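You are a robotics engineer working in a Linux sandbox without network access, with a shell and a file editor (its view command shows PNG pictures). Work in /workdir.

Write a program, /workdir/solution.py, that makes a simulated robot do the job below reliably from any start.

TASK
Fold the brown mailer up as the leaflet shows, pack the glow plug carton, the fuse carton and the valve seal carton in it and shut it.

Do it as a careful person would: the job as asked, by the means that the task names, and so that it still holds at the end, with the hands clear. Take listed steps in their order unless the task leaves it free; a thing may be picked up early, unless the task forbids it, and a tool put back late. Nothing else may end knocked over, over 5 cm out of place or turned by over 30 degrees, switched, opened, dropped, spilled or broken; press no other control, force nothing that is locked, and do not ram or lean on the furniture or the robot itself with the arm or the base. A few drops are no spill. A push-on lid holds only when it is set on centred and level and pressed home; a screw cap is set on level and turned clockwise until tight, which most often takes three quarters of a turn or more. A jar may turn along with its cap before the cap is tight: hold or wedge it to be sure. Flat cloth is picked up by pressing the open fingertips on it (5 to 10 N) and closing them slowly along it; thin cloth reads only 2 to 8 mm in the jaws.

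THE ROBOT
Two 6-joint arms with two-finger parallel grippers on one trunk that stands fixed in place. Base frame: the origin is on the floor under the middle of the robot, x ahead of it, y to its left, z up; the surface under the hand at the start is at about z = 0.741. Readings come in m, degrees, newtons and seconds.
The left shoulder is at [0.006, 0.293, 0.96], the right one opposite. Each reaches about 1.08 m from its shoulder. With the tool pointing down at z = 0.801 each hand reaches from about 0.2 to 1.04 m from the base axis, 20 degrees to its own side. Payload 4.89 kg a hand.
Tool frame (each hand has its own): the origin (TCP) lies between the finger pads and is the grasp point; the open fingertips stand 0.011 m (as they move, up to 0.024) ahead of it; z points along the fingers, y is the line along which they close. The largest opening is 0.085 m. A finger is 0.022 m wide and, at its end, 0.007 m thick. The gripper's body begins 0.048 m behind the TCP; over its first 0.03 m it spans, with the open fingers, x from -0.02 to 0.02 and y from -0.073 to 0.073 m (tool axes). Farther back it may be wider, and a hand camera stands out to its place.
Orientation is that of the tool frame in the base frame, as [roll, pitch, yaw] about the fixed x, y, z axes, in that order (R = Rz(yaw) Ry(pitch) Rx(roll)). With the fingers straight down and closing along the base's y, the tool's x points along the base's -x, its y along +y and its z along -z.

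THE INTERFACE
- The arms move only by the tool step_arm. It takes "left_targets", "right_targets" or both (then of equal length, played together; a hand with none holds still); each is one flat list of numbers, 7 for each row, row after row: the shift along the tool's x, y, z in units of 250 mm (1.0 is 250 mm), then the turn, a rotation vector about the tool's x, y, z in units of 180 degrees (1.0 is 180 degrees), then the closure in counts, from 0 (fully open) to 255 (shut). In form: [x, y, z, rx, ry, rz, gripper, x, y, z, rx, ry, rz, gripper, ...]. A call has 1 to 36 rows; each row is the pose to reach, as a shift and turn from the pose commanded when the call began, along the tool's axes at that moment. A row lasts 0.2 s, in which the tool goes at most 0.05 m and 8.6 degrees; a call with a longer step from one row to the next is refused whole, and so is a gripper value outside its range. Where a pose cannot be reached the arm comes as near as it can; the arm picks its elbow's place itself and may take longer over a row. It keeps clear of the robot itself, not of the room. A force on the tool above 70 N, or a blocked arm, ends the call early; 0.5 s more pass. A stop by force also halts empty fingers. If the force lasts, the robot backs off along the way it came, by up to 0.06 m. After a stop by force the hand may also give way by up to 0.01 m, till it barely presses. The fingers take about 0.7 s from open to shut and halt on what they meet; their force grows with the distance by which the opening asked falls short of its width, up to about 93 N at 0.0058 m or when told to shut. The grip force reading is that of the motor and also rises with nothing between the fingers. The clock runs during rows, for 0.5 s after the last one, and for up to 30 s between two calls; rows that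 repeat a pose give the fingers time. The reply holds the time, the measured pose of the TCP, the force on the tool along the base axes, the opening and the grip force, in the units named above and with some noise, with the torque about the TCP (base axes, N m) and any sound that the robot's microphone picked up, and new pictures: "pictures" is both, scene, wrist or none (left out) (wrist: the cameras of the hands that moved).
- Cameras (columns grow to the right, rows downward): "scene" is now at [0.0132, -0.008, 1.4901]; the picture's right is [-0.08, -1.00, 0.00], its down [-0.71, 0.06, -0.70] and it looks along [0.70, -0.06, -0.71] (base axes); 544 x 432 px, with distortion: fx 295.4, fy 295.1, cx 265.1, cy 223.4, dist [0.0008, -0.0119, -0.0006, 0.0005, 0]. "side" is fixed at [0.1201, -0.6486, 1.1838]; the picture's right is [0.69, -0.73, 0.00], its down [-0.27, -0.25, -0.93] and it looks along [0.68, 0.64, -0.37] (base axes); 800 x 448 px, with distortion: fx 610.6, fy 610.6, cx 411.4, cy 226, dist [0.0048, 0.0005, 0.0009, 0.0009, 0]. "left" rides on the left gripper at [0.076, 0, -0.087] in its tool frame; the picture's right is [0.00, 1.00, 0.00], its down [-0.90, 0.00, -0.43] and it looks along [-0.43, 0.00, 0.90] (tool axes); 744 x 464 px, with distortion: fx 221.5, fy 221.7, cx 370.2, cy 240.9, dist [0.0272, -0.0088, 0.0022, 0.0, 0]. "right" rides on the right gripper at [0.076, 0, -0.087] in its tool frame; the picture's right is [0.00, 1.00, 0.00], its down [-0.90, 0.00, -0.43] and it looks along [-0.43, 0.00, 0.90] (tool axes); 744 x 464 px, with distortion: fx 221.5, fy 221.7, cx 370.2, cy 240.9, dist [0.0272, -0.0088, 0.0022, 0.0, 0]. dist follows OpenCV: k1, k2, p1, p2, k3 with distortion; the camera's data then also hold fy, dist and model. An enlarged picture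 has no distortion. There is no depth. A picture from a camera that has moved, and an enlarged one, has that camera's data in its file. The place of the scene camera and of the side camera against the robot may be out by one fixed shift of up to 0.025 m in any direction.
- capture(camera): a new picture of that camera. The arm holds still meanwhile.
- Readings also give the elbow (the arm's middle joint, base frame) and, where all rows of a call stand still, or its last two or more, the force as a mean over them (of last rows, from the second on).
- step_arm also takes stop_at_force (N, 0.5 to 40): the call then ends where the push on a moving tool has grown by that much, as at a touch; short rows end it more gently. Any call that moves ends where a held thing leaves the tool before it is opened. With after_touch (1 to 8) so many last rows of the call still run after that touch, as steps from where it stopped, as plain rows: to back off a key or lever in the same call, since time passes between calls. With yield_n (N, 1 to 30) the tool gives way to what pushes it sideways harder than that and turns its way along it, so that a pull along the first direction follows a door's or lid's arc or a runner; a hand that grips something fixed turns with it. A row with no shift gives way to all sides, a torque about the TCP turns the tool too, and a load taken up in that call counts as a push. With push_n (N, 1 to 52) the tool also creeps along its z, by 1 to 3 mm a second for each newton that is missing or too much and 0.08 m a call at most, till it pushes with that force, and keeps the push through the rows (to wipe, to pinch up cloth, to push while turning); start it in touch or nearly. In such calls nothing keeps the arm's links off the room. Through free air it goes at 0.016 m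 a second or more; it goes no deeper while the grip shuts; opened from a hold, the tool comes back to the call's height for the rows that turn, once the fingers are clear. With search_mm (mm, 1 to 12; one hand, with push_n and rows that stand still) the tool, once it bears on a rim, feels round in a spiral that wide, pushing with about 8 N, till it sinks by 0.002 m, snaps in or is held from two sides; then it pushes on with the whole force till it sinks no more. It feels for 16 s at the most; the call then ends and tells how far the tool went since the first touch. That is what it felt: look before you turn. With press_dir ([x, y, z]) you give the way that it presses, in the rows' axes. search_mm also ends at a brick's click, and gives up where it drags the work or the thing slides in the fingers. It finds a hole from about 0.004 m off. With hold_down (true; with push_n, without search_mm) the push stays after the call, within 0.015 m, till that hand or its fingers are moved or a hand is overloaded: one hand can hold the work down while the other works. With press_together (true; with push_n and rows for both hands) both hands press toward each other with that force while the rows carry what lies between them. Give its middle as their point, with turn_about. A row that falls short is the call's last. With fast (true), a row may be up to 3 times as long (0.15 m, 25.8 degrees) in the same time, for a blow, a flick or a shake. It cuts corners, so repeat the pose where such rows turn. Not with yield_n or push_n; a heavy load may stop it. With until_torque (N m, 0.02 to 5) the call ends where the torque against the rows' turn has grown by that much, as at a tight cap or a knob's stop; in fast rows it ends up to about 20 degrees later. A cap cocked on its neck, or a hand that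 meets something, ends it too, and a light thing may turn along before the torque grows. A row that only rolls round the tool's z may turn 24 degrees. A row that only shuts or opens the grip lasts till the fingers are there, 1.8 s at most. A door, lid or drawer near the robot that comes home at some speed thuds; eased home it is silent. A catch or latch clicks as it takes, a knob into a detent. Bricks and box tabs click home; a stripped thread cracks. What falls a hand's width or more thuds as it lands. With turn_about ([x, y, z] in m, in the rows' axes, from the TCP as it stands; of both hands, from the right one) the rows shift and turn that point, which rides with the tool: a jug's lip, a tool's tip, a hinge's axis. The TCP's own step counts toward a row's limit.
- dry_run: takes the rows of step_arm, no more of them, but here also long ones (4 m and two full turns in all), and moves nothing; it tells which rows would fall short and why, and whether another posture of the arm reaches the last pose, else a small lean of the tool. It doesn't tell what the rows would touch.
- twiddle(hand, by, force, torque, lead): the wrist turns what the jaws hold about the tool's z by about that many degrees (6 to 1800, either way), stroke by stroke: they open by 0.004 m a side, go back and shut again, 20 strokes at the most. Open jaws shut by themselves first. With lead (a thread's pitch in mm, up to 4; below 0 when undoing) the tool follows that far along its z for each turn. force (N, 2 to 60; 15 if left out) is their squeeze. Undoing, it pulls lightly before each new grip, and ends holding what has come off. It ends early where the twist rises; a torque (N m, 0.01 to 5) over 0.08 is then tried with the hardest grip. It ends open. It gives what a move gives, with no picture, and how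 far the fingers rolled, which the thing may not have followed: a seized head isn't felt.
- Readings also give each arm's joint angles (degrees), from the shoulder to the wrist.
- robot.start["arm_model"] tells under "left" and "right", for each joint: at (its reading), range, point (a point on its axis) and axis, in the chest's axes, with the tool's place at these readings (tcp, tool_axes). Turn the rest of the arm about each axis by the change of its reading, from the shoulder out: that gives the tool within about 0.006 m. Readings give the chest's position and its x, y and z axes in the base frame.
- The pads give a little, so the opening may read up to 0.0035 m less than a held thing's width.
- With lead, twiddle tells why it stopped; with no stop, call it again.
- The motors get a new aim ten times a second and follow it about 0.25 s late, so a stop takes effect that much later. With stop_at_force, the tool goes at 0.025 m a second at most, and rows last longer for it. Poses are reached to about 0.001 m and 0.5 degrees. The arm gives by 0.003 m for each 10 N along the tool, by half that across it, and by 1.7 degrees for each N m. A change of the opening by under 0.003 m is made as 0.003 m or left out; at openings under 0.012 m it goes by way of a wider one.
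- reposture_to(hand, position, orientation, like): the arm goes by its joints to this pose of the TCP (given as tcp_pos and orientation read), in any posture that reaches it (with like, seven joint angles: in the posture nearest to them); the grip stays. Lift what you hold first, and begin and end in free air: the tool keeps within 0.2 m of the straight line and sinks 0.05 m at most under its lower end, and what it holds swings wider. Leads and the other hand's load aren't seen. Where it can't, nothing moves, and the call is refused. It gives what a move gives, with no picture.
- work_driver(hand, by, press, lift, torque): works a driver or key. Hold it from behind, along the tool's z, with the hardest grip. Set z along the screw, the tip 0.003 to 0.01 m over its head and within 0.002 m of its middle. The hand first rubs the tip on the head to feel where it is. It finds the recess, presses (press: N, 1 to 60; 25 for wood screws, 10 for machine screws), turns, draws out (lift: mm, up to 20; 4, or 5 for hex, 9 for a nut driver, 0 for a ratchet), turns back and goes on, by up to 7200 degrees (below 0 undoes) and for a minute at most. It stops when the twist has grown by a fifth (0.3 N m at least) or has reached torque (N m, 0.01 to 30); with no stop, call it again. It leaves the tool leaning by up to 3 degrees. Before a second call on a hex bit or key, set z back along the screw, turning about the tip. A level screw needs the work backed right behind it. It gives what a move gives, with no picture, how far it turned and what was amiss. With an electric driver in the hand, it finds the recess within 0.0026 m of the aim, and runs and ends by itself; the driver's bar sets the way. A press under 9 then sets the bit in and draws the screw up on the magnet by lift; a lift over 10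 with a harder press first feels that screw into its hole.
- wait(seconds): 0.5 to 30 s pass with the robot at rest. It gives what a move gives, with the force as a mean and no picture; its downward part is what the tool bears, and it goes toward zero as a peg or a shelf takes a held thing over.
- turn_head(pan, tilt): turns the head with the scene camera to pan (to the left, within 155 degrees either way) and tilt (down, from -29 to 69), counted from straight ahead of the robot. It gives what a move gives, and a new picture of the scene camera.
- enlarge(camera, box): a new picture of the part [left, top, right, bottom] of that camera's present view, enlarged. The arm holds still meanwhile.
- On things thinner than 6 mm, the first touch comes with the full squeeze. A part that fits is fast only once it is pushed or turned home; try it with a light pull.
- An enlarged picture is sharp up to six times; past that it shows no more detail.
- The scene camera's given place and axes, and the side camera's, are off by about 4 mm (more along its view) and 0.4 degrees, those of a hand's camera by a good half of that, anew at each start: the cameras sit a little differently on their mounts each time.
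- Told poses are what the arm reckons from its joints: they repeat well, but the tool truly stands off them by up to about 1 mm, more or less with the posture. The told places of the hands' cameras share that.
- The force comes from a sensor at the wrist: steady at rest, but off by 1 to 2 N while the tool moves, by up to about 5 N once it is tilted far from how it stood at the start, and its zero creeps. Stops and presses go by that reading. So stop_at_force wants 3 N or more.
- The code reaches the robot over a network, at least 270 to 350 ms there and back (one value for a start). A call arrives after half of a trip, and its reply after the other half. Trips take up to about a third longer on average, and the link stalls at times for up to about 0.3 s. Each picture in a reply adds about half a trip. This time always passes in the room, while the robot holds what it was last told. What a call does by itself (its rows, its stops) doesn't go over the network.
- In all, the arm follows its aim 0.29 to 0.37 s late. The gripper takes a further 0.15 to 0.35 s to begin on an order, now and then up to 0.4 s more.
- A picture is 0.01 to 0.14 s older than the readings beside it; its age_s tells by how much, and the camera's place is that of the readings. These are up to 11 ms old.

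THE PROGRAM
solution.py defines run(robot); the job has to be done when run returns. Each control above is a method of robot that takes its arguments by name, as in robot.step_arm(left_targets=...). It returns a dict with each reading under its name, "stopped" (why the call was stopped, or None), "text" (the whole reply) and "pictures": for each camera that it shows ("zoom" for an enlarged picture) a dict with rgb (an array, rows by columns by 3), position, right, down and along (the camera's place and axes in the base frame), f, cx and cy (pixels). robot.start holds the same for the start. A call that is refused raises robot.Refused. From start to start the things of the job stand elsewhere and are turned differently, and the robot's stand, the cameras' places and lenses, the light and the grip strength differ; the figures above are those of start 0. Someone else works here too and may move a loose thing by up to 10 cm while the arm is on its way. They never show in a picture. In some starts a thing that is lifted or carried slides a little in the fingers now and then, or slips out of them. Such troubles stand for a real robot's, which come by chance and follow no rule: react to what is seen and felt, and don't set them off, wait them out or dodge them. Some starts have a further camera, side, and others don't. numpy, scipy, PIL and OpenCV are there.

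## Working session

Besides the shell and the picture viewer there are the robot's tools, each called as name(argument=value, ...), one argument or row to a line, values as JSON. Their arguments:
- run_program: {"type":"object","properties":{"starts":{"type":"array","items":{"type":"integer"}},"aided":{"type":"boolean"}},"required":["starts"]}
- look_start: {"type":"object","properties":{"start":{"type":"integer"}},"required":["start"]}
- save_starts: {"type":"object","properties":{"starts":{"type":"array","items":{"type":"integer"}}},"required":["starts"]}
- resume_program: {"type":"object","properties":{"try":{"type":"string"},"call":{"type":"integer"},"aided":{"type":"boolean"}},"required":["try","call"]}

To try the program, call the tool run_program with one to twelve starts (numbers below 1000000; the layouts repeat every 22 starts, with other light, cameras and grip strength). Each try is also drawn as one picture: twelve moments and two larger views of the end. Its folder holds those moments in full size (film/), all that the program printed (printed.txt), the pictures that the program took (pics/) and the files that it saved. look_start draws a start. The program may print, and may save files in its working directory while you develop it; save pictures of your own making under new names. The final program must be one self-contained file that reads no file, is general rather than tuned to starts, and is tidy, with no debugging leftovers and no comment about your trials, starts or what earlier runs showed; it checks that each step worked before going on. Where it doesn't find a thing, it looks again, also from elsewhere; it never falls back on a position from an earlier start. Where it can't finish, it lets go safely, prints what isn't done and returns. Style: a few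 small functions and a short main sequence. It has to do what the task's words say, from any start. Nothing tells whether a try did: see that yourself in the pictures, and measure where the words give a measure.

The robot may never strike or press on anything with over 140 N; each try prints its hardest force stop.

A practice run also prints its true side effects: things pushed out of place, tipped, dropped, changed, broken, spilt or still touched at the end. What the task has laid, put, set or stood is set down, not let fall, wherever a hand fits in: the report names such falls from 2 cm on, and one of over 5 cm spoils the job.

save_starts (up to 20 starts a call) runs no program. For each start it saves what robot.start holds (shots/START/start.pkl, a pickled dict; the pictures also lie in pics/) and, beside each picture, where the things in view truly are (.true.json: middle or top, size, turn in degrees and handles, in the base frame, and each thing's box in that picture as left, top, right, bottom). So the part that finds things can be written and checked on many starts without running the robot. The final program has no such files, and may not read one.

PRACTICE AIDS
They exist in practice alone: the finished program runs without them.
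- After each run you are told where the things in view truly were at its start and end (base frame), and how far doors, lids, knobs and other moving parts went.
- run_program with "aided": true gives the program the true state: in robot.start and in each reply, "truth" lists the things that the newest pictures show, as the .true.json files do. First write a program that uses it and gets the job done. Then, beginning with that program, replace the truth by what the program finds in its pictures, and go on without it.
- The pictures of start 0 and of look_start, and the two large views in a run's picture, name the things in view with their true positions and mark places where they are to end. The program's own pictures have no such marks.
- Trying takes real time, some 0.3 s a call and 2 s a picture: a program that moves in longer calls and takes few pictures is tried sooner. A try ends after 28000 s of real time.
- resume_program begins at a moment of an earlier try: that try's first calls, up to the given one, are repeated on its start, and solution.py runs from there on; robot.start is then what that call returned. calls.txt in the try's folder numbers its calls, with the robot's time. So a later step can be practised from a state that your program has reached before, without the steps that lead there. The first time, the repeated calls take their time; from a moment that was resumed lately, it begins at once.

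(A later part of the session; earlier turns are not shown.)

```bash
cd /workdir && wc -l src/* && cat src/1core.py
```

```text
  265 src/1core.py
  421 src/2vision.py
  688 src/3steps.py
   54 src/4main.py
  112 src/9dev.py
 1540 total
"""Fold the brown mailer, pack the three cartons in it and shut it.

Lengths are in millimetres, angles in degrees and forces in newtons. A thing's own axes are
u (to the right), v (away from the robot, toward the mailer's lid) and z (up from the table).
"""
import contextlib
import copy
import re

import cv2
import numpy as np
from scipy.ndimage import maximum_filter1d
from scipy.spatial.distance import cdist
from scipy.spatial.transform import Rotation

HANDS = ("left", "right")
SIDE = {"left": -1, "right": 1}
OTHER = {"left": "right", "right": "left"}
UP = (0, 0, 1)
ARM_BASE = {"left": (60, 420), "right": (60, -420)}
WRIST_REACH = 880
TABLE_HEIGHT = 741


class Unfinished(Exception):
    """A part of the job could not be done."""


# ---------------------------------------------------------------- geometry

def vec(*values):
    return np.array(values, float)


def unit(vectors):
    return vectors / (np.linalg.norm(vectors, axis=-1, keepdims=True) + 1e-9)


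def sin(angle):
    return np.sin(np.radians(angle))


def cos(angle):
    return np.cos(np.radians(angle))


def wrap(angle, period=360):
    return (angle + period / 2) % period - period / 2


def turn(axis, angle):
    return cv2.Rodrigues(np.radians(angle) * vec(*axis))[0]


def aim(lean=0, toward=-90, camera=-90, side=1):
    """Attitude of a tool whose wrist leans toward one azimuth, its camera at another; side=-1 mirrors it."""
    if side < 0:
        toward, camera = 180 - toward, 180 - camera
    return turn((-sin(toward), cos(toward), 0), lean) @ turn(UP, camera) @ np.diag([1.0, -1, -1])


def tip_reach(opening):
    """How far the fingertips stand ahead of the TCP."""
    return np.sqrt(56.7 ** 2 - (opening / 2 - 6.4) ** 2) - 32.3


def tip_radius(attitude, direction=UP):
    """How far a fingertip's corner stands out from its middle in a direction."""
    return np.abs(vec(*direction) @ attitude) @ (11, 6.5, 0)


def wrist(pose, behind=242):
    return pose[0] - behind * pose[1][:, 2]


def spare_reach(hand, pose):
    return WRIST_REACH - np.linalg.norm(wrist(pose)[:2] - ARM_BASE[hand])


def subdivide(pose, way, step):
    """Poses along a way, each within one row of the one before."""
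    path = []
    for goal in way:
        shift, spin = goal[0] - pose[0], Rotation.from_matrix(pose[1].T @ goal[1]).as_rotvec(degrees=True)
        count = int(np.ceil(max(1, np.linalg.norm(shift) / step, np.linalg.norm(spin) / 8.01)))
        for k in np.arange(1, count + 1) / count:
            path.append((pose[0] + k * shift, pose[1] @ turn(spin, k), pose[2] + k * (goal[2] - pose[2])))
        pose = goal
    return path


# ---------------------------------------------------------------- arms

class Arms:
    """Moves the hands through poses (TCP, attitude, opening) given in the base frame."""

    def __init__(self, robot):
        self.robot, self.reading, self.clicks = robot, robot.start, 0
        self.goal = {hand: (*self.measured(hand), np.clip(self.opening(hand), 0, 85)) for hand in HANDS}
        self.unloaded, self.gripped = dict.fromkeys(HANDS, 0), {}
        self.cameras = {name: Camera(self, name) for name in ("scene", *HANDS)}

    def measured(self, hand):
        attitude = Rotation.from_euler("xyz", self.reading[hand + "_orientation"], degrees=True)
        return 1000 * vec(*self.reading[hand + "_tcp_pos"]), attitude.as_matrix()

    def opening(self, hand):
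        return 1000 * self.reading[hand + "_gripper_width"]

    def squeeze(self, hand):
        return self.reading[hand + "_grasp_force"]

    def holds(self, hand):
        """Whether a carton is still in the jaws, which close further once it has slipped out."""
        return hand in self.gripped and (self.opening(hand) > self.gripped[hand] - 0.7 or self.squeeze(hand) > 1.5)

    def tare(self, hand):
        self.unloaded[hand] = self.reading[hand + "_ft_force"][2]

    def load(self, hand):
        return self.reading[hand + "_ft_force"][2] - self.unloaded[hand]

    def sync(self, hand):
        self.goal[hand] = (*self.measured(hand), self.goal[hand][2])

    def send(self, batch, **options):
        for hand, path in batch.items():
            origin, axes, _ = self.goal[hand]
            rows = [(*(place - origin) @ axes / 250, *Rotation.from_matrix(axes.T @ attitude).as_rotvec() / np.pi,
                     max(0, round(255 - 3 * opening))) for place, attitude, opening in path]
            options[hand + "_targets"] = np.ravel(rows).tolist()
        self.reading = self.robot.step_arm(**options)
        self.clicks += self.reading["text"].count("click")
        row = re.search(r"row (\d+)", self.reading["stopped"] or "")
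        done = int(row.group(1)) if row else len(path)
        self.goal.update({hand: path[done - 1] for hand, path in batch.items()})
        return done

    def move(self, ways, step=45, **options):
        """Play the hands' ways together; tells whether a touch (stop_at_force) ended them."""
        paths = {hand: subdivide(self.goal[hand], way, step) for hand, way in ways.items()}
        while any(paths.values()):
            paths = {hand: subdivide(self.goal[hand], path, 48) for hand, path in paths.items() if path}
            count = min(36, max(map(len, paths.values())))
            done = self.send({hand: (path + path[-1:] * count)[:count] for hand, path in paths.items()}, **options)
            paths = {hand: path[done:] for hand, path in paths.items()}
            stopped = self.reading["stopped"]
            for hand in HANDS:
                if stopped:
                    paths[hand] = [self.goal[hand]] + paths.get(hand, [])
                if stopped or f"{hand} hand out of reach" in self.reading["text"]:
                    self.sync(hand)
            if stopped and "left the tool" not in stopped:
                if "stop_at_force" in options:
                    return True
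                raise Unfinished("a hand met something in its way")
        return False

    def jaws(self, hand, opening):
        self.move({hand: [(*self.goal[hand][:2], opening)]})

    def bear(self, force, *hands):
        """Sink or rise until the hands press down with this force."""
        for _ in range(4):
            excess = {hand: self.load(hand) - force for hand in hands}
            ways = {hand: [(self.goal[hand][0] + (0, 0, np.clip(0.3 * extra, -4, 6)), *self.goal[hand][1:])]
                    for hand, extra in excess.items() if abs(extra) > 1 + 0.15 * force}
            self.move(ways, step=2)


class Frame:
    """A thing's place on the table. Its poses are (fingertips, attitude, opening) in its own axes."""

    def __init__(self, arms, origin, yaw, scale=1):
        self.arms, self.origin, self.yaw, self.scale = arms, vec(*origin), yaw, scale

    def at(self, points):
        return self.origin + self.scale * np.asarray(points) @ turn(UP, -self.yaw)

    def local(self, points):
        return (points - self.origin) @ turn(UP, self.yaw) / self.scale

    def pose(self, tip, attitude, opening=0):
        attitude = turn(UP, self.yaw) @ attitude
        return self.at(tip) - attitude[:, 2] * tip_reach(opening), attitude, opening

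    def tip(self, hand):
        place, attitude, opening = self.arms.goal[hand]
        return self.local(place + attitude[:, 2] * tip_reach(opening)), turn(UP, -self.yaw) @ attitude, opening

    def move(self, ways, **options):
        return self.arms.move({hand: [self.pose(*pose) for pose in way] for hand, way in ways.items()}, **options)

    def go(self, hand, *way, **options):
        return self.move({hand: way}, **options)

    def sweep(self, hand, path, start, end, rows, **options):
        """Follow the poses that a function gives from one value to another."""
        self.go(hand, *map(path, np.linspace(start, end, rows + 1)[1:]), **options)

    def shift(self, hand, by, **options):
        return self.go(hand, offset(self.tip(hand), *by), **options)


def offset(pose, *by):
    return (pose[0] + vec(*by), *pose[1:])


# ---------------------------------------------------------------- the blank

def strip(u0, u1, v0, v1):
    return [(u0, v0), (u1, v0), (u1, v1), (u0, v1)]


def die_cut():
    """The panels as name: (parent, a point on the crease, the crease's axis, convex outline)."""
    panels = {
        "floor": (None, (0, 0), (0, 0), strip(-98.3, 98.3, -56.5, 56.5)),
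        "front wall": ("floor", (0, -56.5), (-1, 0), strip(-95, 95, -125.2, -56.5)),
        "back wall": ("floor", (0, 56.5), (1, 0), strip(-95, 95, 56.5, 125.2)),
        "lid": ("back wall", (0, 125.2), (1, 0), strip(-88, 88, 125.2, 235.2)),
        "tuck flap": ("lid", (0, 235.2), (1, 0), [(-83, 235.2), (83, 235.2), (83, 280), (77, 291), (63, 297),
                                                  (-63, 297), (-77, 291), (-83, 280)]),
    }
    ear = vec((94.9, 60), (149, 60), (149, 108.5), (124, 123), (94.9, 124.5))
    wing = [(87.2, 127), (112, 136), (135, 152), (149, 172), (149, 206), (87.2, 226)]
    for hand, side in SIDE.items():
        for name, parent, outline in (("front ear", "front wall", ear * (1, -1)), ("back ear", "back wall", ear),
                                      ("outer wall", "floor", strip(98.3, 167.3, -58.5, 58.5)),
                                      ("wall top", hand + " outer wall", strip(167.3, 174, -54, 54)),
                                      ("inner wall", hand + " wall top", strip(174, 242, -52, 52)),
                                      ("lid wing", "lid", wing)):
            panels[f"{hand} {name}"] = (parent, (side * outline[0][0], 0), (0, -side), vec(*outline) * (side, 1))
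    return panels


PANELS = die_cut()
SIDE_PARTS = "front ear", "back ear", "outer wall", "wall top", "inner wall"
CARD = 3
CORNERS = {name: np.insert(vec(*outline), 2, CARD / 2, axis=1) for name, (*_, outline) in PANELS.items()}
OUTLINE = np.vstack([np.linspace(start, end, int(np.linalg.norm(end - start) / 15) + 2)
                     for corners in CORNERS.values() for start, end in zip(corners, np.roll(corners, 1, axis=0))])


def placed(name, folds):
    """Rotation and shift that take a panel from the flat blank to where these folds put it."""
    parent, point, axis, _ = PANELS[name]
    if parent is None:
        return np.eye(3), np.zeros(3)
    rotation, shift = placed(parent, folds)
    point, fold = vec(*point, CARD / 2), turn((*axis, 0), folds.get(name, 0))
    return rotation @ fold, shift + rotation @ (point - fold @ point)


def on_panel(name, points, folds):
    rotation, shift = placed(name, folds)
    return np.asarray(points) @ rotation.T + shift


def behind(name, spot, folds, attitude, gap=0):
    """Pose of shut fingertips against a spot on a panel's outer face."""
    normal = placed(name, folds)[0][:, 2]
    return on_panel(name, (*spot, -gap - tip_radius(attitude, normal)), folds), attitude
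```

```bash
cd /workdir && cat src/3steps.py | head -420
```

```text
# ---------------------------------------------------------------- holding and moving the mailer

def until(done, step, what, tries=3):
    """Repeat a step until its result is there."""
    for _ in range(tries):
        if done():
            return
        step()
    if not done():
        raise Unfinished(what)


def park(box, *hands):
    """Lift the hands clear, to where their cameras see the mailer."""
    view, ways = Frame(box.arms, (min(box.origin[0], 780), *box.origin[1:]), -90), {}
    for hand in hands:
        pose = view.tip(hand)
        rest = ((SIDE[hand] * 270, -50, 220), aim(15), pose[2])
        ways[hand] = [offset(pose, 0, 0, max(0, 170 - pose[0][2])), rest, rest, rest]
    view.move(ways)
    for hand in hands:
        box.arms.sync(hand)


def press(frame, force, poses, clear=140):
    """Bring the fingertips down on spots, given as poses, and bear on them."""
    poses = {hand: offset(pose, 0, 0, tip_radius(pose[1])) for hand, pose in poses.items()}
    frame.move({hand: [offset(pose, 0, 0, clear)] + [offset(pose, 0, 0, 12)] * 2
                for hand, pose in poses.items()})
    for hand in poses:
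        frame.arms.tare(hand)
    frame.move({hand: [offset(pose, 0, 0, -0.25 * force)] for hand, pose in poses.items()}, step=4)
    frame.arms.bear(force, *poses)


def feel(frame, hand, spot):
    """The height of the surface near a spot, by a light press on it."""
    pose = vec(*spot), aim(15)
    frame.go(hand, offset(pose, 0, 0, 130), *[offset(pose, 0, 0, 22)] * 2)
    frame.arms.tare(hand)
    if not frame.shift(hand, (0, 0, -40), step=2.5, stop_at_force=7):
        raise Unfinished("the mailer is not where it was seen")
    frame.arms.bear(8, hand)
    frame.arms.sync(hand)
    return frame.tip(hand)[0][2] - tip_radius(pose[1])


def release(box, *hands):
    box.move({hand: [offset(box.tip(hand), 0, 0, 30)] for hand in hands}, step=10)
    park(box, *hands)


def hold_rim(box, hand):
    """Bear on a finished side wall from outside, which leaves the opening free."""
    rim = (SIDE[hand] * 94, 20, 72), aim(58, 0, side=SIDE[hand])
    box.go(hand, offset(rim, SIDE[hand] * 70, 0, 50))
    press(box, 22, {hand: rim}, clear=25)
    box.look()


def let_go(box, *hands):
    """Set down what the hands hold, open them and draw them back along their fingers."""
    arms = box.arms
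    for hand in hands:
        if arms.holds(hand):
            box.shift(hand, (0, 0, -box.tip(hand)[0][2]), step=4, stop_at_force=4)
        if arms.gripped.pop(hand, 0) or arms.squeeze(hand) > 1.5:
            arms.jaws(hand, min(85, arms.opening(hand) + 15))
        (_, _, height), attitude, _ = box.tip(hand)
        if height < 200:
            box.shift(hand, -90 * attitude[:, 2], step=5, stop_at_force=30)
    park(box, *hands)


def grip_wall(box, hand):
    """Take hold of a finished side wall."""
    side, attitude = SIDE[hand], aim(24)
    box.go(hand, ((side * 190, -60, 150), attitude, 30), ((side * 95, -60, 125), attitude, 30),
           ((side * 95, -40, 88), attitude, 30))
    box.go(hand, ((side * 95, -20, 45), attitude, 30), step=15)
    box.go(hand, ((side * 95, -20, 42), attitude, 2), step=0.6)
    if not 6 < box.arms.opening(hand) < 14:
        raise Unfinished(f"the {hand} wall is not in the jaws")


def drop_wall(box, hand):
    box.arms.jaws(hand, 30)
    box.shift(hand, (0, -22, 50), step=20)
    box.shift(hand, (SIDE[hand] * 40, -40, 30))
    park(box, hand)


def slide(box, hand, origin, yaw):
    """Move the mailer with the hand that holds it, lifted a little so that it neither catches nor judders."""
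    pose = box.tip(hand)
    box.go(hand, offset(pose, 0, 0, 4), step=2)
    box.origin, box.yaw = origin, yaw
    box.go(hand, offset(pose, 0, 0, 4), offset(pose, 0, 0, 3), pose, step=10)


def shove(box, hand, depth):
    """Slide the mailer by its front wall till the floor's middle is so far from the table's edge."""
    def pinch(angle, opening, out=0):
        spot = on_panel("front wall", (0, -95 - out, CARD / 2), {"front wall": angle})
        return spot, aim(90 - angle, -90, 0, SIDE[hand]), opening

    rest = box.folds["front wall"]
    held = max(rest + 3, 68)
    box.go(hand, pinch(rest, 40, 150), pinch(rest, 40, 50))
    box.go(hand, pinch(rest, 40), step=15)
    box.go(hand, pinch(held, 20), *[pinch(held, 1)] * 5)
    slide(box, hand, box.table.at((box.table.local(box.origin)[0], depth, 0)), box.table.yaw)
    box.go(hand, pinch(held, 1), *[pinch(held, 8)] * 4, *[pinch(rest, 40)] * 3)
    box.go(hand, pinch(rest, 40, 50), step=15)
    park(box, hand)
    box.look()


# ---------------------------------------------------------------- bringing the blank to the table's edge

OVERHANG = 62
NOTCHES = vec((149, -58.5, 0), (149, 58.5, 0), (88, 226, 0))


def safe_depth(swing):
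    """How far in a turned blank must lie: a panel that is wholly off the table catches on its edge."""
    depths = [-(vec(*outline) @ (-sin(swing), cos(swing))).max() for *_, outline in PANELS.values()]
    return max(OVERHANG + min(3 * abs(swing), 60), max(depths) + min(abs(swing), 20))


def route(box):
    """Places of the blank on its way: shifted to the work place, then turned square to the table's edge."""
    start = vec(*box.table.local(box.origin)[:2], box.swing())
    swings = np.linspace(start[2] - np.clip(start[2], -5, 5), 0, int(abs(start[2]) / 4) + 1)
    way = [vec(np.clip(start[0], -20, 20), safe_depth(swing), swing) for swing in swings]
    way[:1] = np.linspace(start, way[0], int(np.linalg.norm(way[0] - start) / 10) + 5)
    return [box.variant(box.table.at((u, v, 0)), start[2] - swing) for u, v, swing in way]


def in_notch(hand, place, notch, camera, clear=1, height=0):
    """Pose with one finger in a notch of the outline; for no notch, the fingertips pin the floor's middle."""
    if not notch.any():
        attitude = aim(30, -35, side=SIDE[hand])
        return Frame(place.arms, place.origin, -90).pose((0, 0, height + tip_radius(attitude)), attitude)
    inward = place.local(vec(*ARM_BASE[hand], place.origin[2])) - notch
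    along, outward = vec(cos(camera), sin(camera), 0), np.sign(notch)
    across, finger = outward * (1 - np.abs(along)), notch + (11 + clear) * outward
    lean = np.clip((np.linalg.norm(inward - 21 * across) - WRIST_REACH - 10) / max(4 * unit(inward) @ along, 1), 0, 20)
    height += 11 * sin(lean) + np.interp(place.table.local(place.at(finger))[1], (5, 15), (4, 2))
    attitude = turn(np.cross(UP, across), 5) @ aim(lean, camera, camera)
    return place.pose(finger - 41 * across + (0, 0, height), attitude, 60)


def stroke(places, notches):
    """How many of the places the fingers in these notches reach, whether both end pushing, and the hands' rolls."""
    best = 0, False, None
    for ahead in (0, 35):
        yaw = places[0].yaw + np.clip(places[-1].yaw - places[0].yaw, -ahead, ahead)
        cameras = [90 * round((22 * SIDE[hand] - 180 - yaw) / 90) for hand in HANDS]
        for count, (last, place) in enumerate(zip(places[:1] + places, places), 1):
            left, right = map(in_notch, HANDS, (place, place), notches, cameras)
            pushing = ((place.local(last.at(notches)) - notches)[:, 1] * notches[:, 1] > -1).all()
            room = min(spare_reach("left", left) + 20, spare_reach("right", right) + 20,
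                       wrist(left, 130)[1] - wrist(right, 130)[1] - 180)
            if room < 0 or not (pushing or notches[:, 1].prod() <= 0):
                break
            best = max(best, (count, pushing, cameras), key=lambda option: option[:2])
    return best


def plan_drag(box):
    """The longest stroke along the route with both hands in notches, or else a turn about a pinned floor."""
    swing = np.clip(box.swing(), -40, 40)
    pairs = [vec(NOTCHES[a] * (-side, 1, 1), NOTCHES[b] * (side, 1, 1))
             for a, b in ((1, 1), (0, 1), (1, 0), (0, 0), (0, 2), (2, 0)) for side in (1, -1)]
    levers = NOTCHES * [(side * np.sign(swing), 1, 1) for side in (1, -1, 1)]
    pivots = [np.outer(share, lever) for lever in levers for share in np.eye(2)]
    in_place = [box.variant(box.origin, angle) for angle in np.linspace(0, swing, 11)]
    for places, grips in (route(box), pairs), (in_place, pivots):
        count, _, cameras, notches = max(((*stroke(places, grip), grip) for grip in grips), key=lambda x: x[:2])
        if count >= min(7, len(places)):
            return places[:count], notches, cameras
    raise Unfinished("the blank lies where the hands cannot move it")


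def drag_blank(box):
    places, notches, cameras = plan_drag(box)

    def ways(*stops):
        return {hand: [in_notch(hand, place, notch, camera, *gaps) for place, *gaps in stops]
                for hand, notch, camera in zip(HANDS, notches, cameras)}

    def distance(place):
        return sum(np.linalg.norm(way[0][0] - box.arms.goal[hand][0]) for hand, way in ways((place, 1)).items())

    box.arms.move(ways((box, 6, 140), (box, 6, 20)))
    box.arms.move(ways((box, 6), (box, 1)), step=5)
    box.arms.move(ways(*[(place, 1) for place in places]), step=20, stop_at_force=30)
    box.become(min(places, key=distance))
    box.move({hand: [offset(box.tip(hand), *3 * np.sign(notch))] for hand, notch in zip(HANDS, notches)})
    release(box, *HANDS)
    box.look()


def lay_at_edge(box):
    """Lay the blank square to the table's edge with its front wall overhanging."""
    def done():
        u, v, _ = box.table.local(box.origin)
        return abs(u) < 35 and -6 < v - OVERHANG < 5 and abs(box.swing()) < 1.8
    until(done, lambda: drag_blank(box), "the blank is not at the table's edge", tries=14)


# ---------------------------------------------------------------- front and back walls, ears, side flaps

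def rocker(far, near, swing=0):
    """Left hand with one fingertip over the floor and one over the front wall, each at its height."""
    tilt = turn((cos(-135), sin(-135), 0), np.degrees(np.arcsin((near - far) / 86.5)))
    attitude = turn(UP, swing) @ tilt @ aim(50, -135, -135)
    return vec(-72, -35, CARD + tip_radius(attitude) + far) - 43.25 * attitude[:, 1], attitude, 80


def under_lid(angle, v=262, *attitude):
    spot = np.interp(angle, (45, 90), (45, 60)), v
    return behind("back wall", spot, {"back wall": angle}, aim(*attitude or (58, -22)))


def get_under_lid(box):
    """See-saw the blank on the table's edge, put a finger under its far end and pin the floor."""
    edge = box.variant(box.at((0, OVERHANG - box.table.local(box.origin)[1], 0)))
    start = under_lid(max(12.5, box.folds["back wall"] - 12))
    edge.move({"left": [rocker(120, 110), rocker(30, 10), rocker(30, 10)],
               "right": [offset(start, 145, 0, 110), offset(start, 145, 0, 8)]})
    box.arms.tare("left")
    flat = box.folds["back wall"] < 22
    if flat:
        edge.go("left", rocker(11, -13), step=3)
    box.go("right", offset(start, 15, 0, 0), step=20)
    if flat:
        edge.go("left", rocker(2, -12), step=2)
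    edge.go("left", rocker(-5, 3), rocker(-5, 3, 8), rocker(-5, 3, 16), step=4)
    box.go("right", start, step=8)
    edge.go("left", *[rocker(-5, 3, swing) for swing in (24, 32, 40)], rocker(-7, -7, 45), step=4)
    box.arms.bear(30, "left")


def fold_back_wall(box):
    if box.folds["back wall"] < 8:
        lay_at_edge(box)
    get_under_lid(box)
    keys = vec((95, 262, 58, -22, -90), (108, 240, 40, -10, -60), (120, 200, 22, 10, -30),
               (126, 150, 15, 20, -15), (130, 110, 15, 20, -15)).T

    def over(angle):
        return under_lid(angle, *[np.interp(angle, keys[0], key) for key in keys[1:]])

    box.sweep("right", over, max(14, box.folds["back wall"] - 12), 105, 22)
    box.sweep("right", over, 105, 148, 22)
    box.go("right", under_lid(133, 125, 15, 20, -15), under_lid(115, 150, 30, 0, -50),
           under_lid(95, 170, 55, 0), under_lid(62, 175, 60, 15), step=15)
    box.shift("right", (130, 0, 0))
    box.shift("left", (0, 0, 25), step=10)
    box.shift("left", (0, -30, 30))
    park(box, *HANDS)
    box.look({"back wall": 73, "lid": 0})


def fold_front_wall(box):
    attitude = aim(48, -135, -135)

    def under(angle):
        return behind("front wall", (-50, -108), {"front wall": angle}, attitude)

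    box.go("left", ((-50, -147, 110), attitude), ((-50, -147, 20), attitude))
    press(box, 32, {"right": ((45, 26, CARD), aim(6), 60)})
    box.go("left", ((-50, -147, -32), attitude), ((-50, -108, -32), attitude), step=12)
    box.sweep("left", under, -25, 148, 32)
    box.sweep("left", under, 148, 55, 9)
    box.shift("left", (-20, -20, 30))
    park(box, "left")
    release(box, "right")
    box.look({"front wall": 68})


def fold_ear(box, hand, end):
    side, name, angles = SIDE[hand], f"{hand} {end} ear", range(0, 151, 30)
    v, leans, towards = {"back": (80, (50, 50, 48, 45, 35, 25), (25, 5, -10, -18, -30, -50)),
                         "front": (-80, (50, 48, 45, 40, 25, 14), (-25, -10, 0, 10, 25, 60))}[end]

    def against(angle, gap=0):
        attitude = aim(np.interp(angle, angles, leans), np.interp(angle, angles, towards), side=side)
        return behind(name, (side * 137, v), {"front wall": 75, "back wall": 75, name: angle}, attitude, gap)

    start = against(0, 22)
    box.go(hand, offset(start, side * 45, 0, 130), offset(start, side * 45, 0, 10))
    box.go(hand, start, step=20)
    box.sweep(hand, against, -6, 158, 26, step=8)
    box.sweep(hand, against, 158, 60, 8)
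    box.shift(hand, (side * 45, 0, 80))


def fold_ears(box, hand):
    def open_ends():
        return [end for end in ("back", "front") if box.folds[f"{hand} {end} ear"] < 68]

    def step():
        for end in open_ends():
            fold_ear(box, hand, end)
        park(box, hand)
        box.look({hand + " back ear": 80, hand + " front ear": 80})
    until(lambda: not open_ends(), step, f"the {hand} ears are not folded in")


def crease_side(box, hand):
    """Lift a side flap by the corner that overhangs the table, so that it stays off the table."""
    side, name = SIDE[hand], hand + " outer wall"
    attitude = aim(50, -39, -70, side)

    def under(angle):
        return behind(name, (side * 152, -42), {name: angle}, attitude)

    start = ((side * 150, -42, -46), attitude)
    box.go(hand, offset(start, side * 30, -35, 140), offset(start, side * 30, -35, 35))
    box.go(hand, offset(start, side * 20, -22, 8), start, step=12)
    box.sweep(hand, under, -28, 90, 25)
    box.sweep(hand, under, 90, 30, 8)
    box.shift(hand, (side * 35, -36, 20))
    park(box, hand)
    box.look({name: 41})


def prepare_side(box, hand):
    """Fold one side's ears in and raise its flap, while the other hand bears on the floor."""
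    holder, side = OTHER[hand], SIDE[hand]
    until(lambda: 2 < box.table.local(box.at((side * 150, 0, 0)))[1] < 18, lambda: shove(box, holder, 10),
          f"the {hand} flap does not overhang the table")
    press(box, 28, {holder: ((-side * 38, 8, CARD), aim(15, 0, 0, -side), 30)})
    fold_ears(box, hand)
    until(lambda: box.folds[hand + " outer wall"] > 33, lambda: crease_side(box, hand), f"the {hand} flap lies flat")
    release(box, holder)
    box.look()


def prepare_sides(box):
    for hand in HANDS:
        prepare_side(box, hand)
    until(lambda: box.table.local(box.origin)[1] > 70, lambda: shove(box, "left", 95), "the mailer overhangs")


# ---------------------------------------------------------------- side walls

def draw_walls_up(box, hand):
    """Bear on one side's ears and pinch them together, which stands the front and back walls up."""
    side = SIDE[hand]

    def on_ears(share):
        return (side * (101 - 7 * share), 0, 67 - 13 * share), aim(0, 0, 0, side), 85 - 64 * share

    box.go(hand, offset(on_ears(0), 0, 0, 100), offset(on_ears(0), 0, 0, 18))
    box.go(hand, on_ears(0), step=4)
    box.sweep(hand, on_ears, 0, 0.7, 6)


def roll_side(box, hand):
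    """Stand a side flap up, bend it over the ears and swing its end down inside."""
    side, attitude = SIDE[hand], aim(28)

    def outside(angle):
        return (side * (143.3 + 143.7 * cos(angle)), 15, 143.7 * sin(angle) - 16.5), attitude, 62

    def over(angle):
        return ((side * (135.8 - 54 * sin(angle) + 1.5 * cos(angle)), 15, 75.5 + 54 * cos(angle) + 1.5 * sin(angle)),
                attitude, 62)

    def inside(angle):
        radius = np.interp(angle, (0, 60, 85), (42, 58, 53))
        inner, outer = 91.6 - radius * cos(angle) - 1.5 * sin(angle), np.interp(angle, (15, 40), (112, 101))
        return (side * (inner + outer) / 2, 15, 75.5 - radius * sin(angle) + 1.5 * cos(angle)), attitude, outer - inner

    rest = box.folds[hand + " outer wall"] - 5
    box.go(hand, offset(outside(rest), side * 15, 0, 110), offset(outside(rest), side * 15, 0, -5))
    box.sweep(hand, outside, rest, 88, 14)
    box.sweep(hand, over, 0, 90, 18)
    box.sweep(hand, inside, 0, 85, 17)


def latch_side(box, hand):
    """Pinch the double wall flat and press it down until both its tabs have clicked into their slots."""
    arms = box.arms
    latched = arms.clicks + 2

    def on_wall(height, opening):
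        return (SIDE[hand] * 95, 15, height), aim(28), opening

    for _ in range(4):
        box.go(hand, on_wall(24, 9), *[on_wall(25, 0)] * 5)
        arms.jaws(hand, 9.3)
        arms.tare(hand)
        for height in range(11, -12, -4):
            box.go(hand, on_wall(height, 9.3), step=2)
            if arms.load(hand) > (35 if arms.clicks >= latched else 50):
                break
        box.go(hand, on_wall(15, 9.3), step=5)
        if arms.clicks >= latched:
            break
    opening = 24 if arms.clicks >= latched else 70
    box.go(hand, on_wall(17, 24), on_wall(30, opening), step=5)
    box.go(hand, on_wall(90, opening), step=15)
    park(box, hand)
    return arms.clicks >= latched


def close_side(box, hand):
    roll_side(box, hand)
    clicked = latch_side(box, hand)
    wall = {f"{hand} {part}": 90 for part in SIDE_PARTS}
    box.expect(wall, loose=False)
    box.expect({"front wall": 88, "back wall": 88})
    box.look({hand + " outer wall": 90})
    if not clicked or box.folds[hand + " outer wall"] < 80:
        raise Unfinished(f"the {hand} wall is not locked")
```

```bash
cd /workdir && cat src/3steps.py | sed -n '421,900p'; cat src/4main.py
```

```text
    box.expect(wall, loose=False)
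    box.locked.add(hand)


def close_right_side(box):
    draw_walls_up(box, "left")
    box.expect({"front wall": 83, "back wall": 85})
    box.look()
    close_side(box, "right")
    release(box, "left")
    box.look()


def close_left_side(box):
    grip_wall(box, "right")
    box.look()
    close_side(box, "left")
    drop_wall(box, "right")
    box.look()


def close_sides(box):
    if "right" not in box.locked:
        close_right_side(box)
    if "left" not in box.locked:
        close_left_side(box)


# ---------------------------------------------------------------- cartons

def astride(height, opening):
    return (0, 0, height), aim(15), min(opening, 85)


def draw_nearer(carton, line, hand, distance):
    """Hook the fingertips behind a far carton, with the camera on top, and draw it along the line toward the arm."""
    slant = carton.yaw - line.yaw
    tip = vec(0, 26 + 0.5 / np.max(np.abs([sin(slant), cos(slant)]) / carton.shape[:2]), 13)
    lean = np.clip(-spare_reach(hand, line.pose(tip, aim())) / 4, 30, 58)
    hook, turning = (tip, aim(lean, -90, 80, -SIDE[hand])), ((0, -100 - distance, 200), aim(15, -90, 0, -SIDE[hand]))
    line.go(hand, turning, offset(hook, 0, -90, 130), offset(hook, 0, -20, 32))
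    if not line.go(hand, offset(hook, 0, 0, 20), hook, step=5, stop_at_force=5) or line.tip(hand)[0][2] < 21:
        line.shift(hand, (0, -distance, 0), step=10, stop_at_force=8)
    line.shift(hand, (0, 0, 50), step=10)
    line.go(hand, turning)


def close_gently(arms, hand):
    """Close in by the jaws' smallest stroke till it falls short: asked for a millimetre less, they crush a carton."""
    free = arms.opening(hand)
    for start in (1.6, 1.95, 2.3) * 8:
        arms.move({hand: [(*arms.goal[hand][:2], free + extra) for extra in (6, start)]})
        before = arms.opening(hand)
        arms.jaws(hand, free - 0.5)
        free = min(free, arms.opening(hand))
        if arms.squeeze(hand) > 4 or 0.8 < before - arms.opening(hand) < 2.15:
            break
    arms.gripped[hand] = free


def take(carton, hand):
    """Look at a carton from close by, grip it and lift it. Tells whether it is held."""
    arms, planned = carton.arms, carton.variant(carton.origin)
    carton.go(hand, offset(astride(200, 85), 0, -35, 0), astride(60, 85), astride(60, 85))
    seen = carton.look(hand)
    carton.yaw = planned.yaw + wrap(carton.yaw - planned.yaw, 180)
    if not seen or np.linalg.norm(carton.origin - planned.origin) > 15 or abs(carton.yaw - planned.yaw) > 20:
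        return False
    width, _, height = carton.shape
    carton.go(hand, astride(height + 10, width + 20))
    if carton.go(hand, astride(7, width + 20), step=4, stop_at_force=5):
        return False
    carton.go(hand, astride(6, min(width + 5, 79.5)), step=0.15)
    close_gently(arms, hand)
    carton.shift(hand, (0, 0, 30), step=10)
    return arms.holds(hand) and arms.opening(hand) > width - 6


def carry(frame, hand, *way):
    for pose in way:
        if frame.arms.holds(hand):
            frame.go(hand, (*pose, frame.arms.goal[hand][2]), step=30)


def set_down(frame, hand, pose):
    """Lower the held carton until it touches, then let go. Tells whether it was still held."""
    carry(frame, hand, offset(pose, 0, 0, 28))
    if not frame.arms.holds(hand):
        return False
    frame.shift(hand, (0, 0, -30), step=3, stop_at_force=4)
    frame.arms.jaws(hand, frame.arms.gripped.pop(hand) + 6)
    frame.shift(hand, -85 * pose[1][:, 2], step=20)
    return True


def handle(carton, box, deliver):
    """One go at getting hold of a carton and delivering it; ends with a look at the result."""
    hand = "left" if carton.origin[1] > box.origin[1] else "right"
    outward = carton.origin[:2] - ARM_BASE[hand]
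    line = Frame(box.arms, carton.origin, np.degrees(np.arctan2(outward[1], outward[0])) - 90)
    carton.yaw = line.yaw + wrap(carton.yaw - line.yaw, 180)
    spare = spare_reach(hand, carton.pose(*astride(0, 85)))
    if spare < -15:
        draw_nearer(carton, line, hand, 15 - spare)
    elif take(carton, hand):
        deliver(hand)
    if hand in box.arms.gripped:
        let_go(box, hand)
    park(box, hand)
    look_for_cartons(box)


def clear_way(box):
    """Set aside the cartons that lie where the blank has to go, or that the raised lid would screen."""
    def gaps(points):
        swept = np.vstack([place.at(OUTLINE) for place in route(box)])
        return np.minimum(cdist(points, swept).min(axis=1), np.abs(box.table.local(points)[:, 0]) - 200)

    def in_way():
        return [carton for carton in box.cartons if gaps(carton.footprint()).min() < 18]

    def aside(carton, hand):
        others = [other.origin for other in box.cartons if other is not carton]
        spots = box.table.spots(80, 240, 20).reshape(-1, 3)
        spots = spots[np.linalg.norm(spots[:, :2] - ARM_BASE[hand], axis=1) < WRIST_REACH]
        room = np.min([gaps(spots) - carton.shape.max() / 2 - 35, cdist(spots, others).min(axis=1) - 115,
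                       SIDE[hand] * box.table.local(spots)[:, 0] - 320], axis=0)
        spot = spots[np.argmax(10 * np.minimum(room, 0) - np.linalg.norm(spots - carton.origin, axis=1))]
        set_down(box.table, hand, (box.table.local(spot) + (0, 0, 6), aim(15)))

    def step():
        carton = in_way()[0]
        handle(carton, box, lambda hand: aside(carton, hand))
    look_for_cartons(box)
    until(lambda: not in_way(), step, "a carton lies in the blank's way", tries=9)


def square_up(box, hand, width):
    """Push the slanting long carton round till it lies along the back wall."""
    start = vec(-34 * SIDE[hand], -28, CARD + 7), aim(3)
    park(box, hand)
    hold_rim(box, OTHER[hand])
    box.go(hand, offset(start, 0, 0, 110), offset(start, 0, 0, 35))
    box.go(hand, start, ((12 * SIDE[hand], 45 - width, CARD + 7), aim(15)), step=4, stop_at_force=5)
    box.shift(hand, (0, -4, 0))
    box.shift(hand, (0, -20, 85), step=20)
    release(box, OTHER[hand])


def put_in(carton, box, hand):
    """The long carton goes to the back and the short ones in front of it; a twist keeps the knuckles off the walls."""
    side, (width, depth, _) = carton.side, carton.shape
    if side:
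        room = 49.5 - box.cartons[0].shape[0]
        level, spot = aim(15), vec(side * (68 - width / 2), min(room - depth / 2, -8), CARD + 5 + width / 2 * sin(15))
        twist = turn((0, 1, 0), -15 * side)
    else:
        level, spot = aim(15, 0, 0, SIDE[hand]), vec(-16 * SIDE[hand], 3.5, CARD + 6)
        twist = turn(UP, -41 * SIDE[hand]) @ turn((1, 0, 0), -5)
    beside = vec(SIDE[hand] * 240, -20, 36), level
    park(box, OTHER[hand])
    carry(box, hand, beside)
    box.look()
    carry(box, hand, offset(beside, 0, 0, 62), ((spot[0], -15, 98), level))
    if set_down(box, hand, (spot, twist @ level)) and not side:
        square_up(box, hand, width)


def pack(box):
    look_for_cartons(box)
    for carton in box.cartons:
        until(lambda: carton.packed, lambda: handle(carton, box, lambda hand: put_in(carton, box, hand)),
              f"the {carton.name} carton is not packed", tries=7)


# ---------------------------------------------------------------- lid

def fold_tuck_flap(box):
    """Pinch the flap with the left hand and bend it forward."""
    def pinch(lid, flap, opening=1, out=0):
        folds = {"back wall": 90, "lid": lid, "tuck flap": flap}
        return on_panel("tuck flap", (-48, 257 + out, CARD / 2), folds), aim(lid + flap, -90, 180), opening

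    rest = box.folds["lid"], box.folds["tuck flap"]
    box.go("left", ((-200, 0, 265), aim(0, 0, 180), 50), pinch(*rest, 50, 60))
    box.go("left", pinch(*rest, 50), step=15)
    box.go("left", pinch(*rest))
    box.sweep("left", lambda k: pinch(*np.array(rest) * (1 - k) + vec(-32, 112) * k), 0, 1, 15)
    box.sweep("left", lambda k: pinch(-32 + 40 * k, 112 - 54 * k), 0, 1, 9)
    box.go("left", pinch(8, 58, 40))
    box.go("left", pinch(5, 58, 40, 70), step=15)
    park(box, "left")
    box.look({"tuck flap": 56})


def fold_wing(box, hand):
    """Sweep a wing inward with one finger while the other backs the lid."""
    side, attitude = SIDE[hand], aim(55, 0, 0, SIDE[hand])

    def around(angle, gap=0):
        off = 1.5 + 6.3 * sin(angle) + 3.25 * abs(cos(angle)) + gap
        v = 59.75 - 38 * sin(angle) + off * cos(angle)
        opening = np.interp(angle, (90, 130), (62, 58 - v))
        return (side * (87.2 + 38 * cos(angle) + off * sin(angle)), v + opening / 2, 108), attitude, opening

    start = around(0, 22)
    box.go(hand, offset(start, side * 70, 0, 110), offset(start, side * 70, 0, 30))
    box.go(hand, start, step=20)
    box.sweep(hand, around, 0, 168, 27, step=8)
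    box.arms.robot.wait(seconds=1.5)
    box.go(hand, ((side * 58, 25, 108), attitude, 78), ((side * 125, 25, 118), attitude, 78), step=8)
    box.shift(hand, (side * 40, 0, 40))
    park(box, hand)
    box.look({hand + " lid wing": 95})


def fold_lid_flaps(box):
    grip_wall(box, "right")
    slide(box, "right", box.table.at((box.table.origin[1] - 170, 100, 0)), -90)
    box.look()
    until(lambda: box.folds["tuck flap"] > 45, lambda: fold_tuck_flap(box), "the tuck flap is not folded")
    until(lambda: box.folds["left lid wing"] > 80, lambda: fold_wing(box, "left"), "the left wing is not folded")
    drop_wall(box, "right")
    box.look()
    grip_wall(box, "left")
    box.look()
    until(lambda: box.folds["right lid wing"] > 80, lambda: fold_wing(box, "right"), "the right wing is not folded")
    drop_wall(box, "left")
    box.look()


def straddle(lid, flap, on_flap, on_lid):
    """Left hand with one fingertip on the flap and one on the lid, so far from the crease between them."""
    folds = {"back wall": 90, "lid": lid, "tuck flap": flap}
    near, far = on_panel("tuck flap", (5, 235.2 + on_flap, 0), folds), on_panel("lid", (5, 235.2 - on_lid, 0), folds)
    span = far - near
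    return (near + far) / 2, aim(np.degrees(np.arctan2(span[2], span[1])), -90, 180), np.linalg.norm(span)


def shut_lid(box):
    """Keep the flap bent in while the lid comes down, then press the lid home."""
    lid = max(0, box.folds["lid"] - 2)

    def above(height):
        return on_panel("lid", (5, 240 + height, 8), {"back wall": 90, "lid": lid}), aim(lid, -90, 180), 70

    box.go("left", ((-200, 0, 260), aim(0, 0, 180), 70), above(60))
    box.go("left", above(0), step=8)
    lid = min(lid, 30)
    box.go("left", straddle(lid, 100, 40, 16), straddle(lid, 112, 40, 22), step=4)
    box.sweep("left", lambda angle: straddle(angle, 112 + angle / 10, 40, 22 + angle / 6), lid, 60, 20)
    box.go("left", straddle(66, 100, 30, 30), straddle(70, 70, 30, 30), straddle(80, 35, 28, 30),
           straddle(90, 0, 25, 30), straddle(94, 0, 25, 30), step=4)
    release(box, "left")
    box.look({"lid": 91, "tuck flap": 90})


def shut(box):
    hold_rim(box, "right")
    until(lambda: min(box.folds["lid"], box.folds["tuck flap"]) > 72, lambda: shut_lid(box), "the lid is not shut")
    release(box, "right")
    box.look()
    height = feel(box, "left", (0, -40, 72))
    release(box, "left")
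    if height > 72:
        raise Unfinished("the lid stands ajar")


# ---------------------------------------------------------------- the job

def survey(box):
    """Find the blank and the table, and true the cameras on the blank's outline."""
    arms = box.arms
    look_round(arms, box.find_flat, "the mailer")
    hand = "left" if box.origin[1] > 0 else "right"
    box.origin[2] += feel(Frame(arms, box.origin, -90), hand, (0, 0, 0)) - CARD
    release(box, hand)
    views = look_round(arms, lambda views: box.follow(views) > 0.4, "the mailer")
    above = Frame(arms, (min(box.origin[0], 800), *box.origin[1:]), -90)
    above.move({hand: [((SIDE[hand] * 150, 0, 200), aim(15, 0, 0, SIDE[hand]), 85)] * 3 for hand in HANDS})
    views += [arms.cameras[hand].view() for hand in HANDS]
    park(box, *HANDS)
    mounts = [unknown for camera in arms.cameras.values() for unknown in camera.unknowns()]
    box.fit(box.sights(views + box.views()), [(vars(box), "scale", 0.02), *mounts], blurs=(8, 4, 2, 1.5))
    box.table = Table(arms, (610, 0, box.origin[2]), -90)
    look_round(arms, box.table.find, "the table's edge")
    elbow_room = np.clip(box.table.origin[0] - 550, 0, 50)
    box.table.work_at(np.clip(box.origin[1], -elbow_room, elbow_room))
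    box.cartons = [Carton(box.table, name) for name in CARTONS]


def raise_walls(box):
    until(lambda: box.folds["back wall"] > 64, lambda: fold_back_wall(box), "the back wall is not raised")
    until(lambda: box.folds["front wall"] > 62, lambda: fold_front_wall(box), "the front wall is not raised")


def persist(stage, box):
    """Do a stage; after a mishap let go, see how the mailer stands and go on from there."""
    for _ in range(2):
        try:
            return stage(box)
        except Unfinished as mishap:
            print(f"Trying again, since {mishap}.")
        let_go(box, *HANDS)
        look_round(box.arms, lambda views: box.follow(views, box.free_creases(), WIDE) > 0.3, "the mailer")
    stage(box)


def run(robot):
    box = Mailer(Arms(robot), (830, 0, TABLE_HEIGHT))
    job = {"folding the mailer": (survey, clear_way, raise_walls, prepare_sides, close_sides),
           "packing the cartons": (pack,),
           "shutting the mailer": (fold_lid_flaps, shut)}
    try:
        for part in list(job):
            for stage in job[part]:
                persist(stage, box)
            del job[part]
    except (Unfinished, robot.Refused) as trouble:
        print(f"Not done: {', '.join(job)} ({trouble}).")
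        with contextlib.suppress(Unfinished, robot.Refused):
            let_go(box, *HANDS)
```

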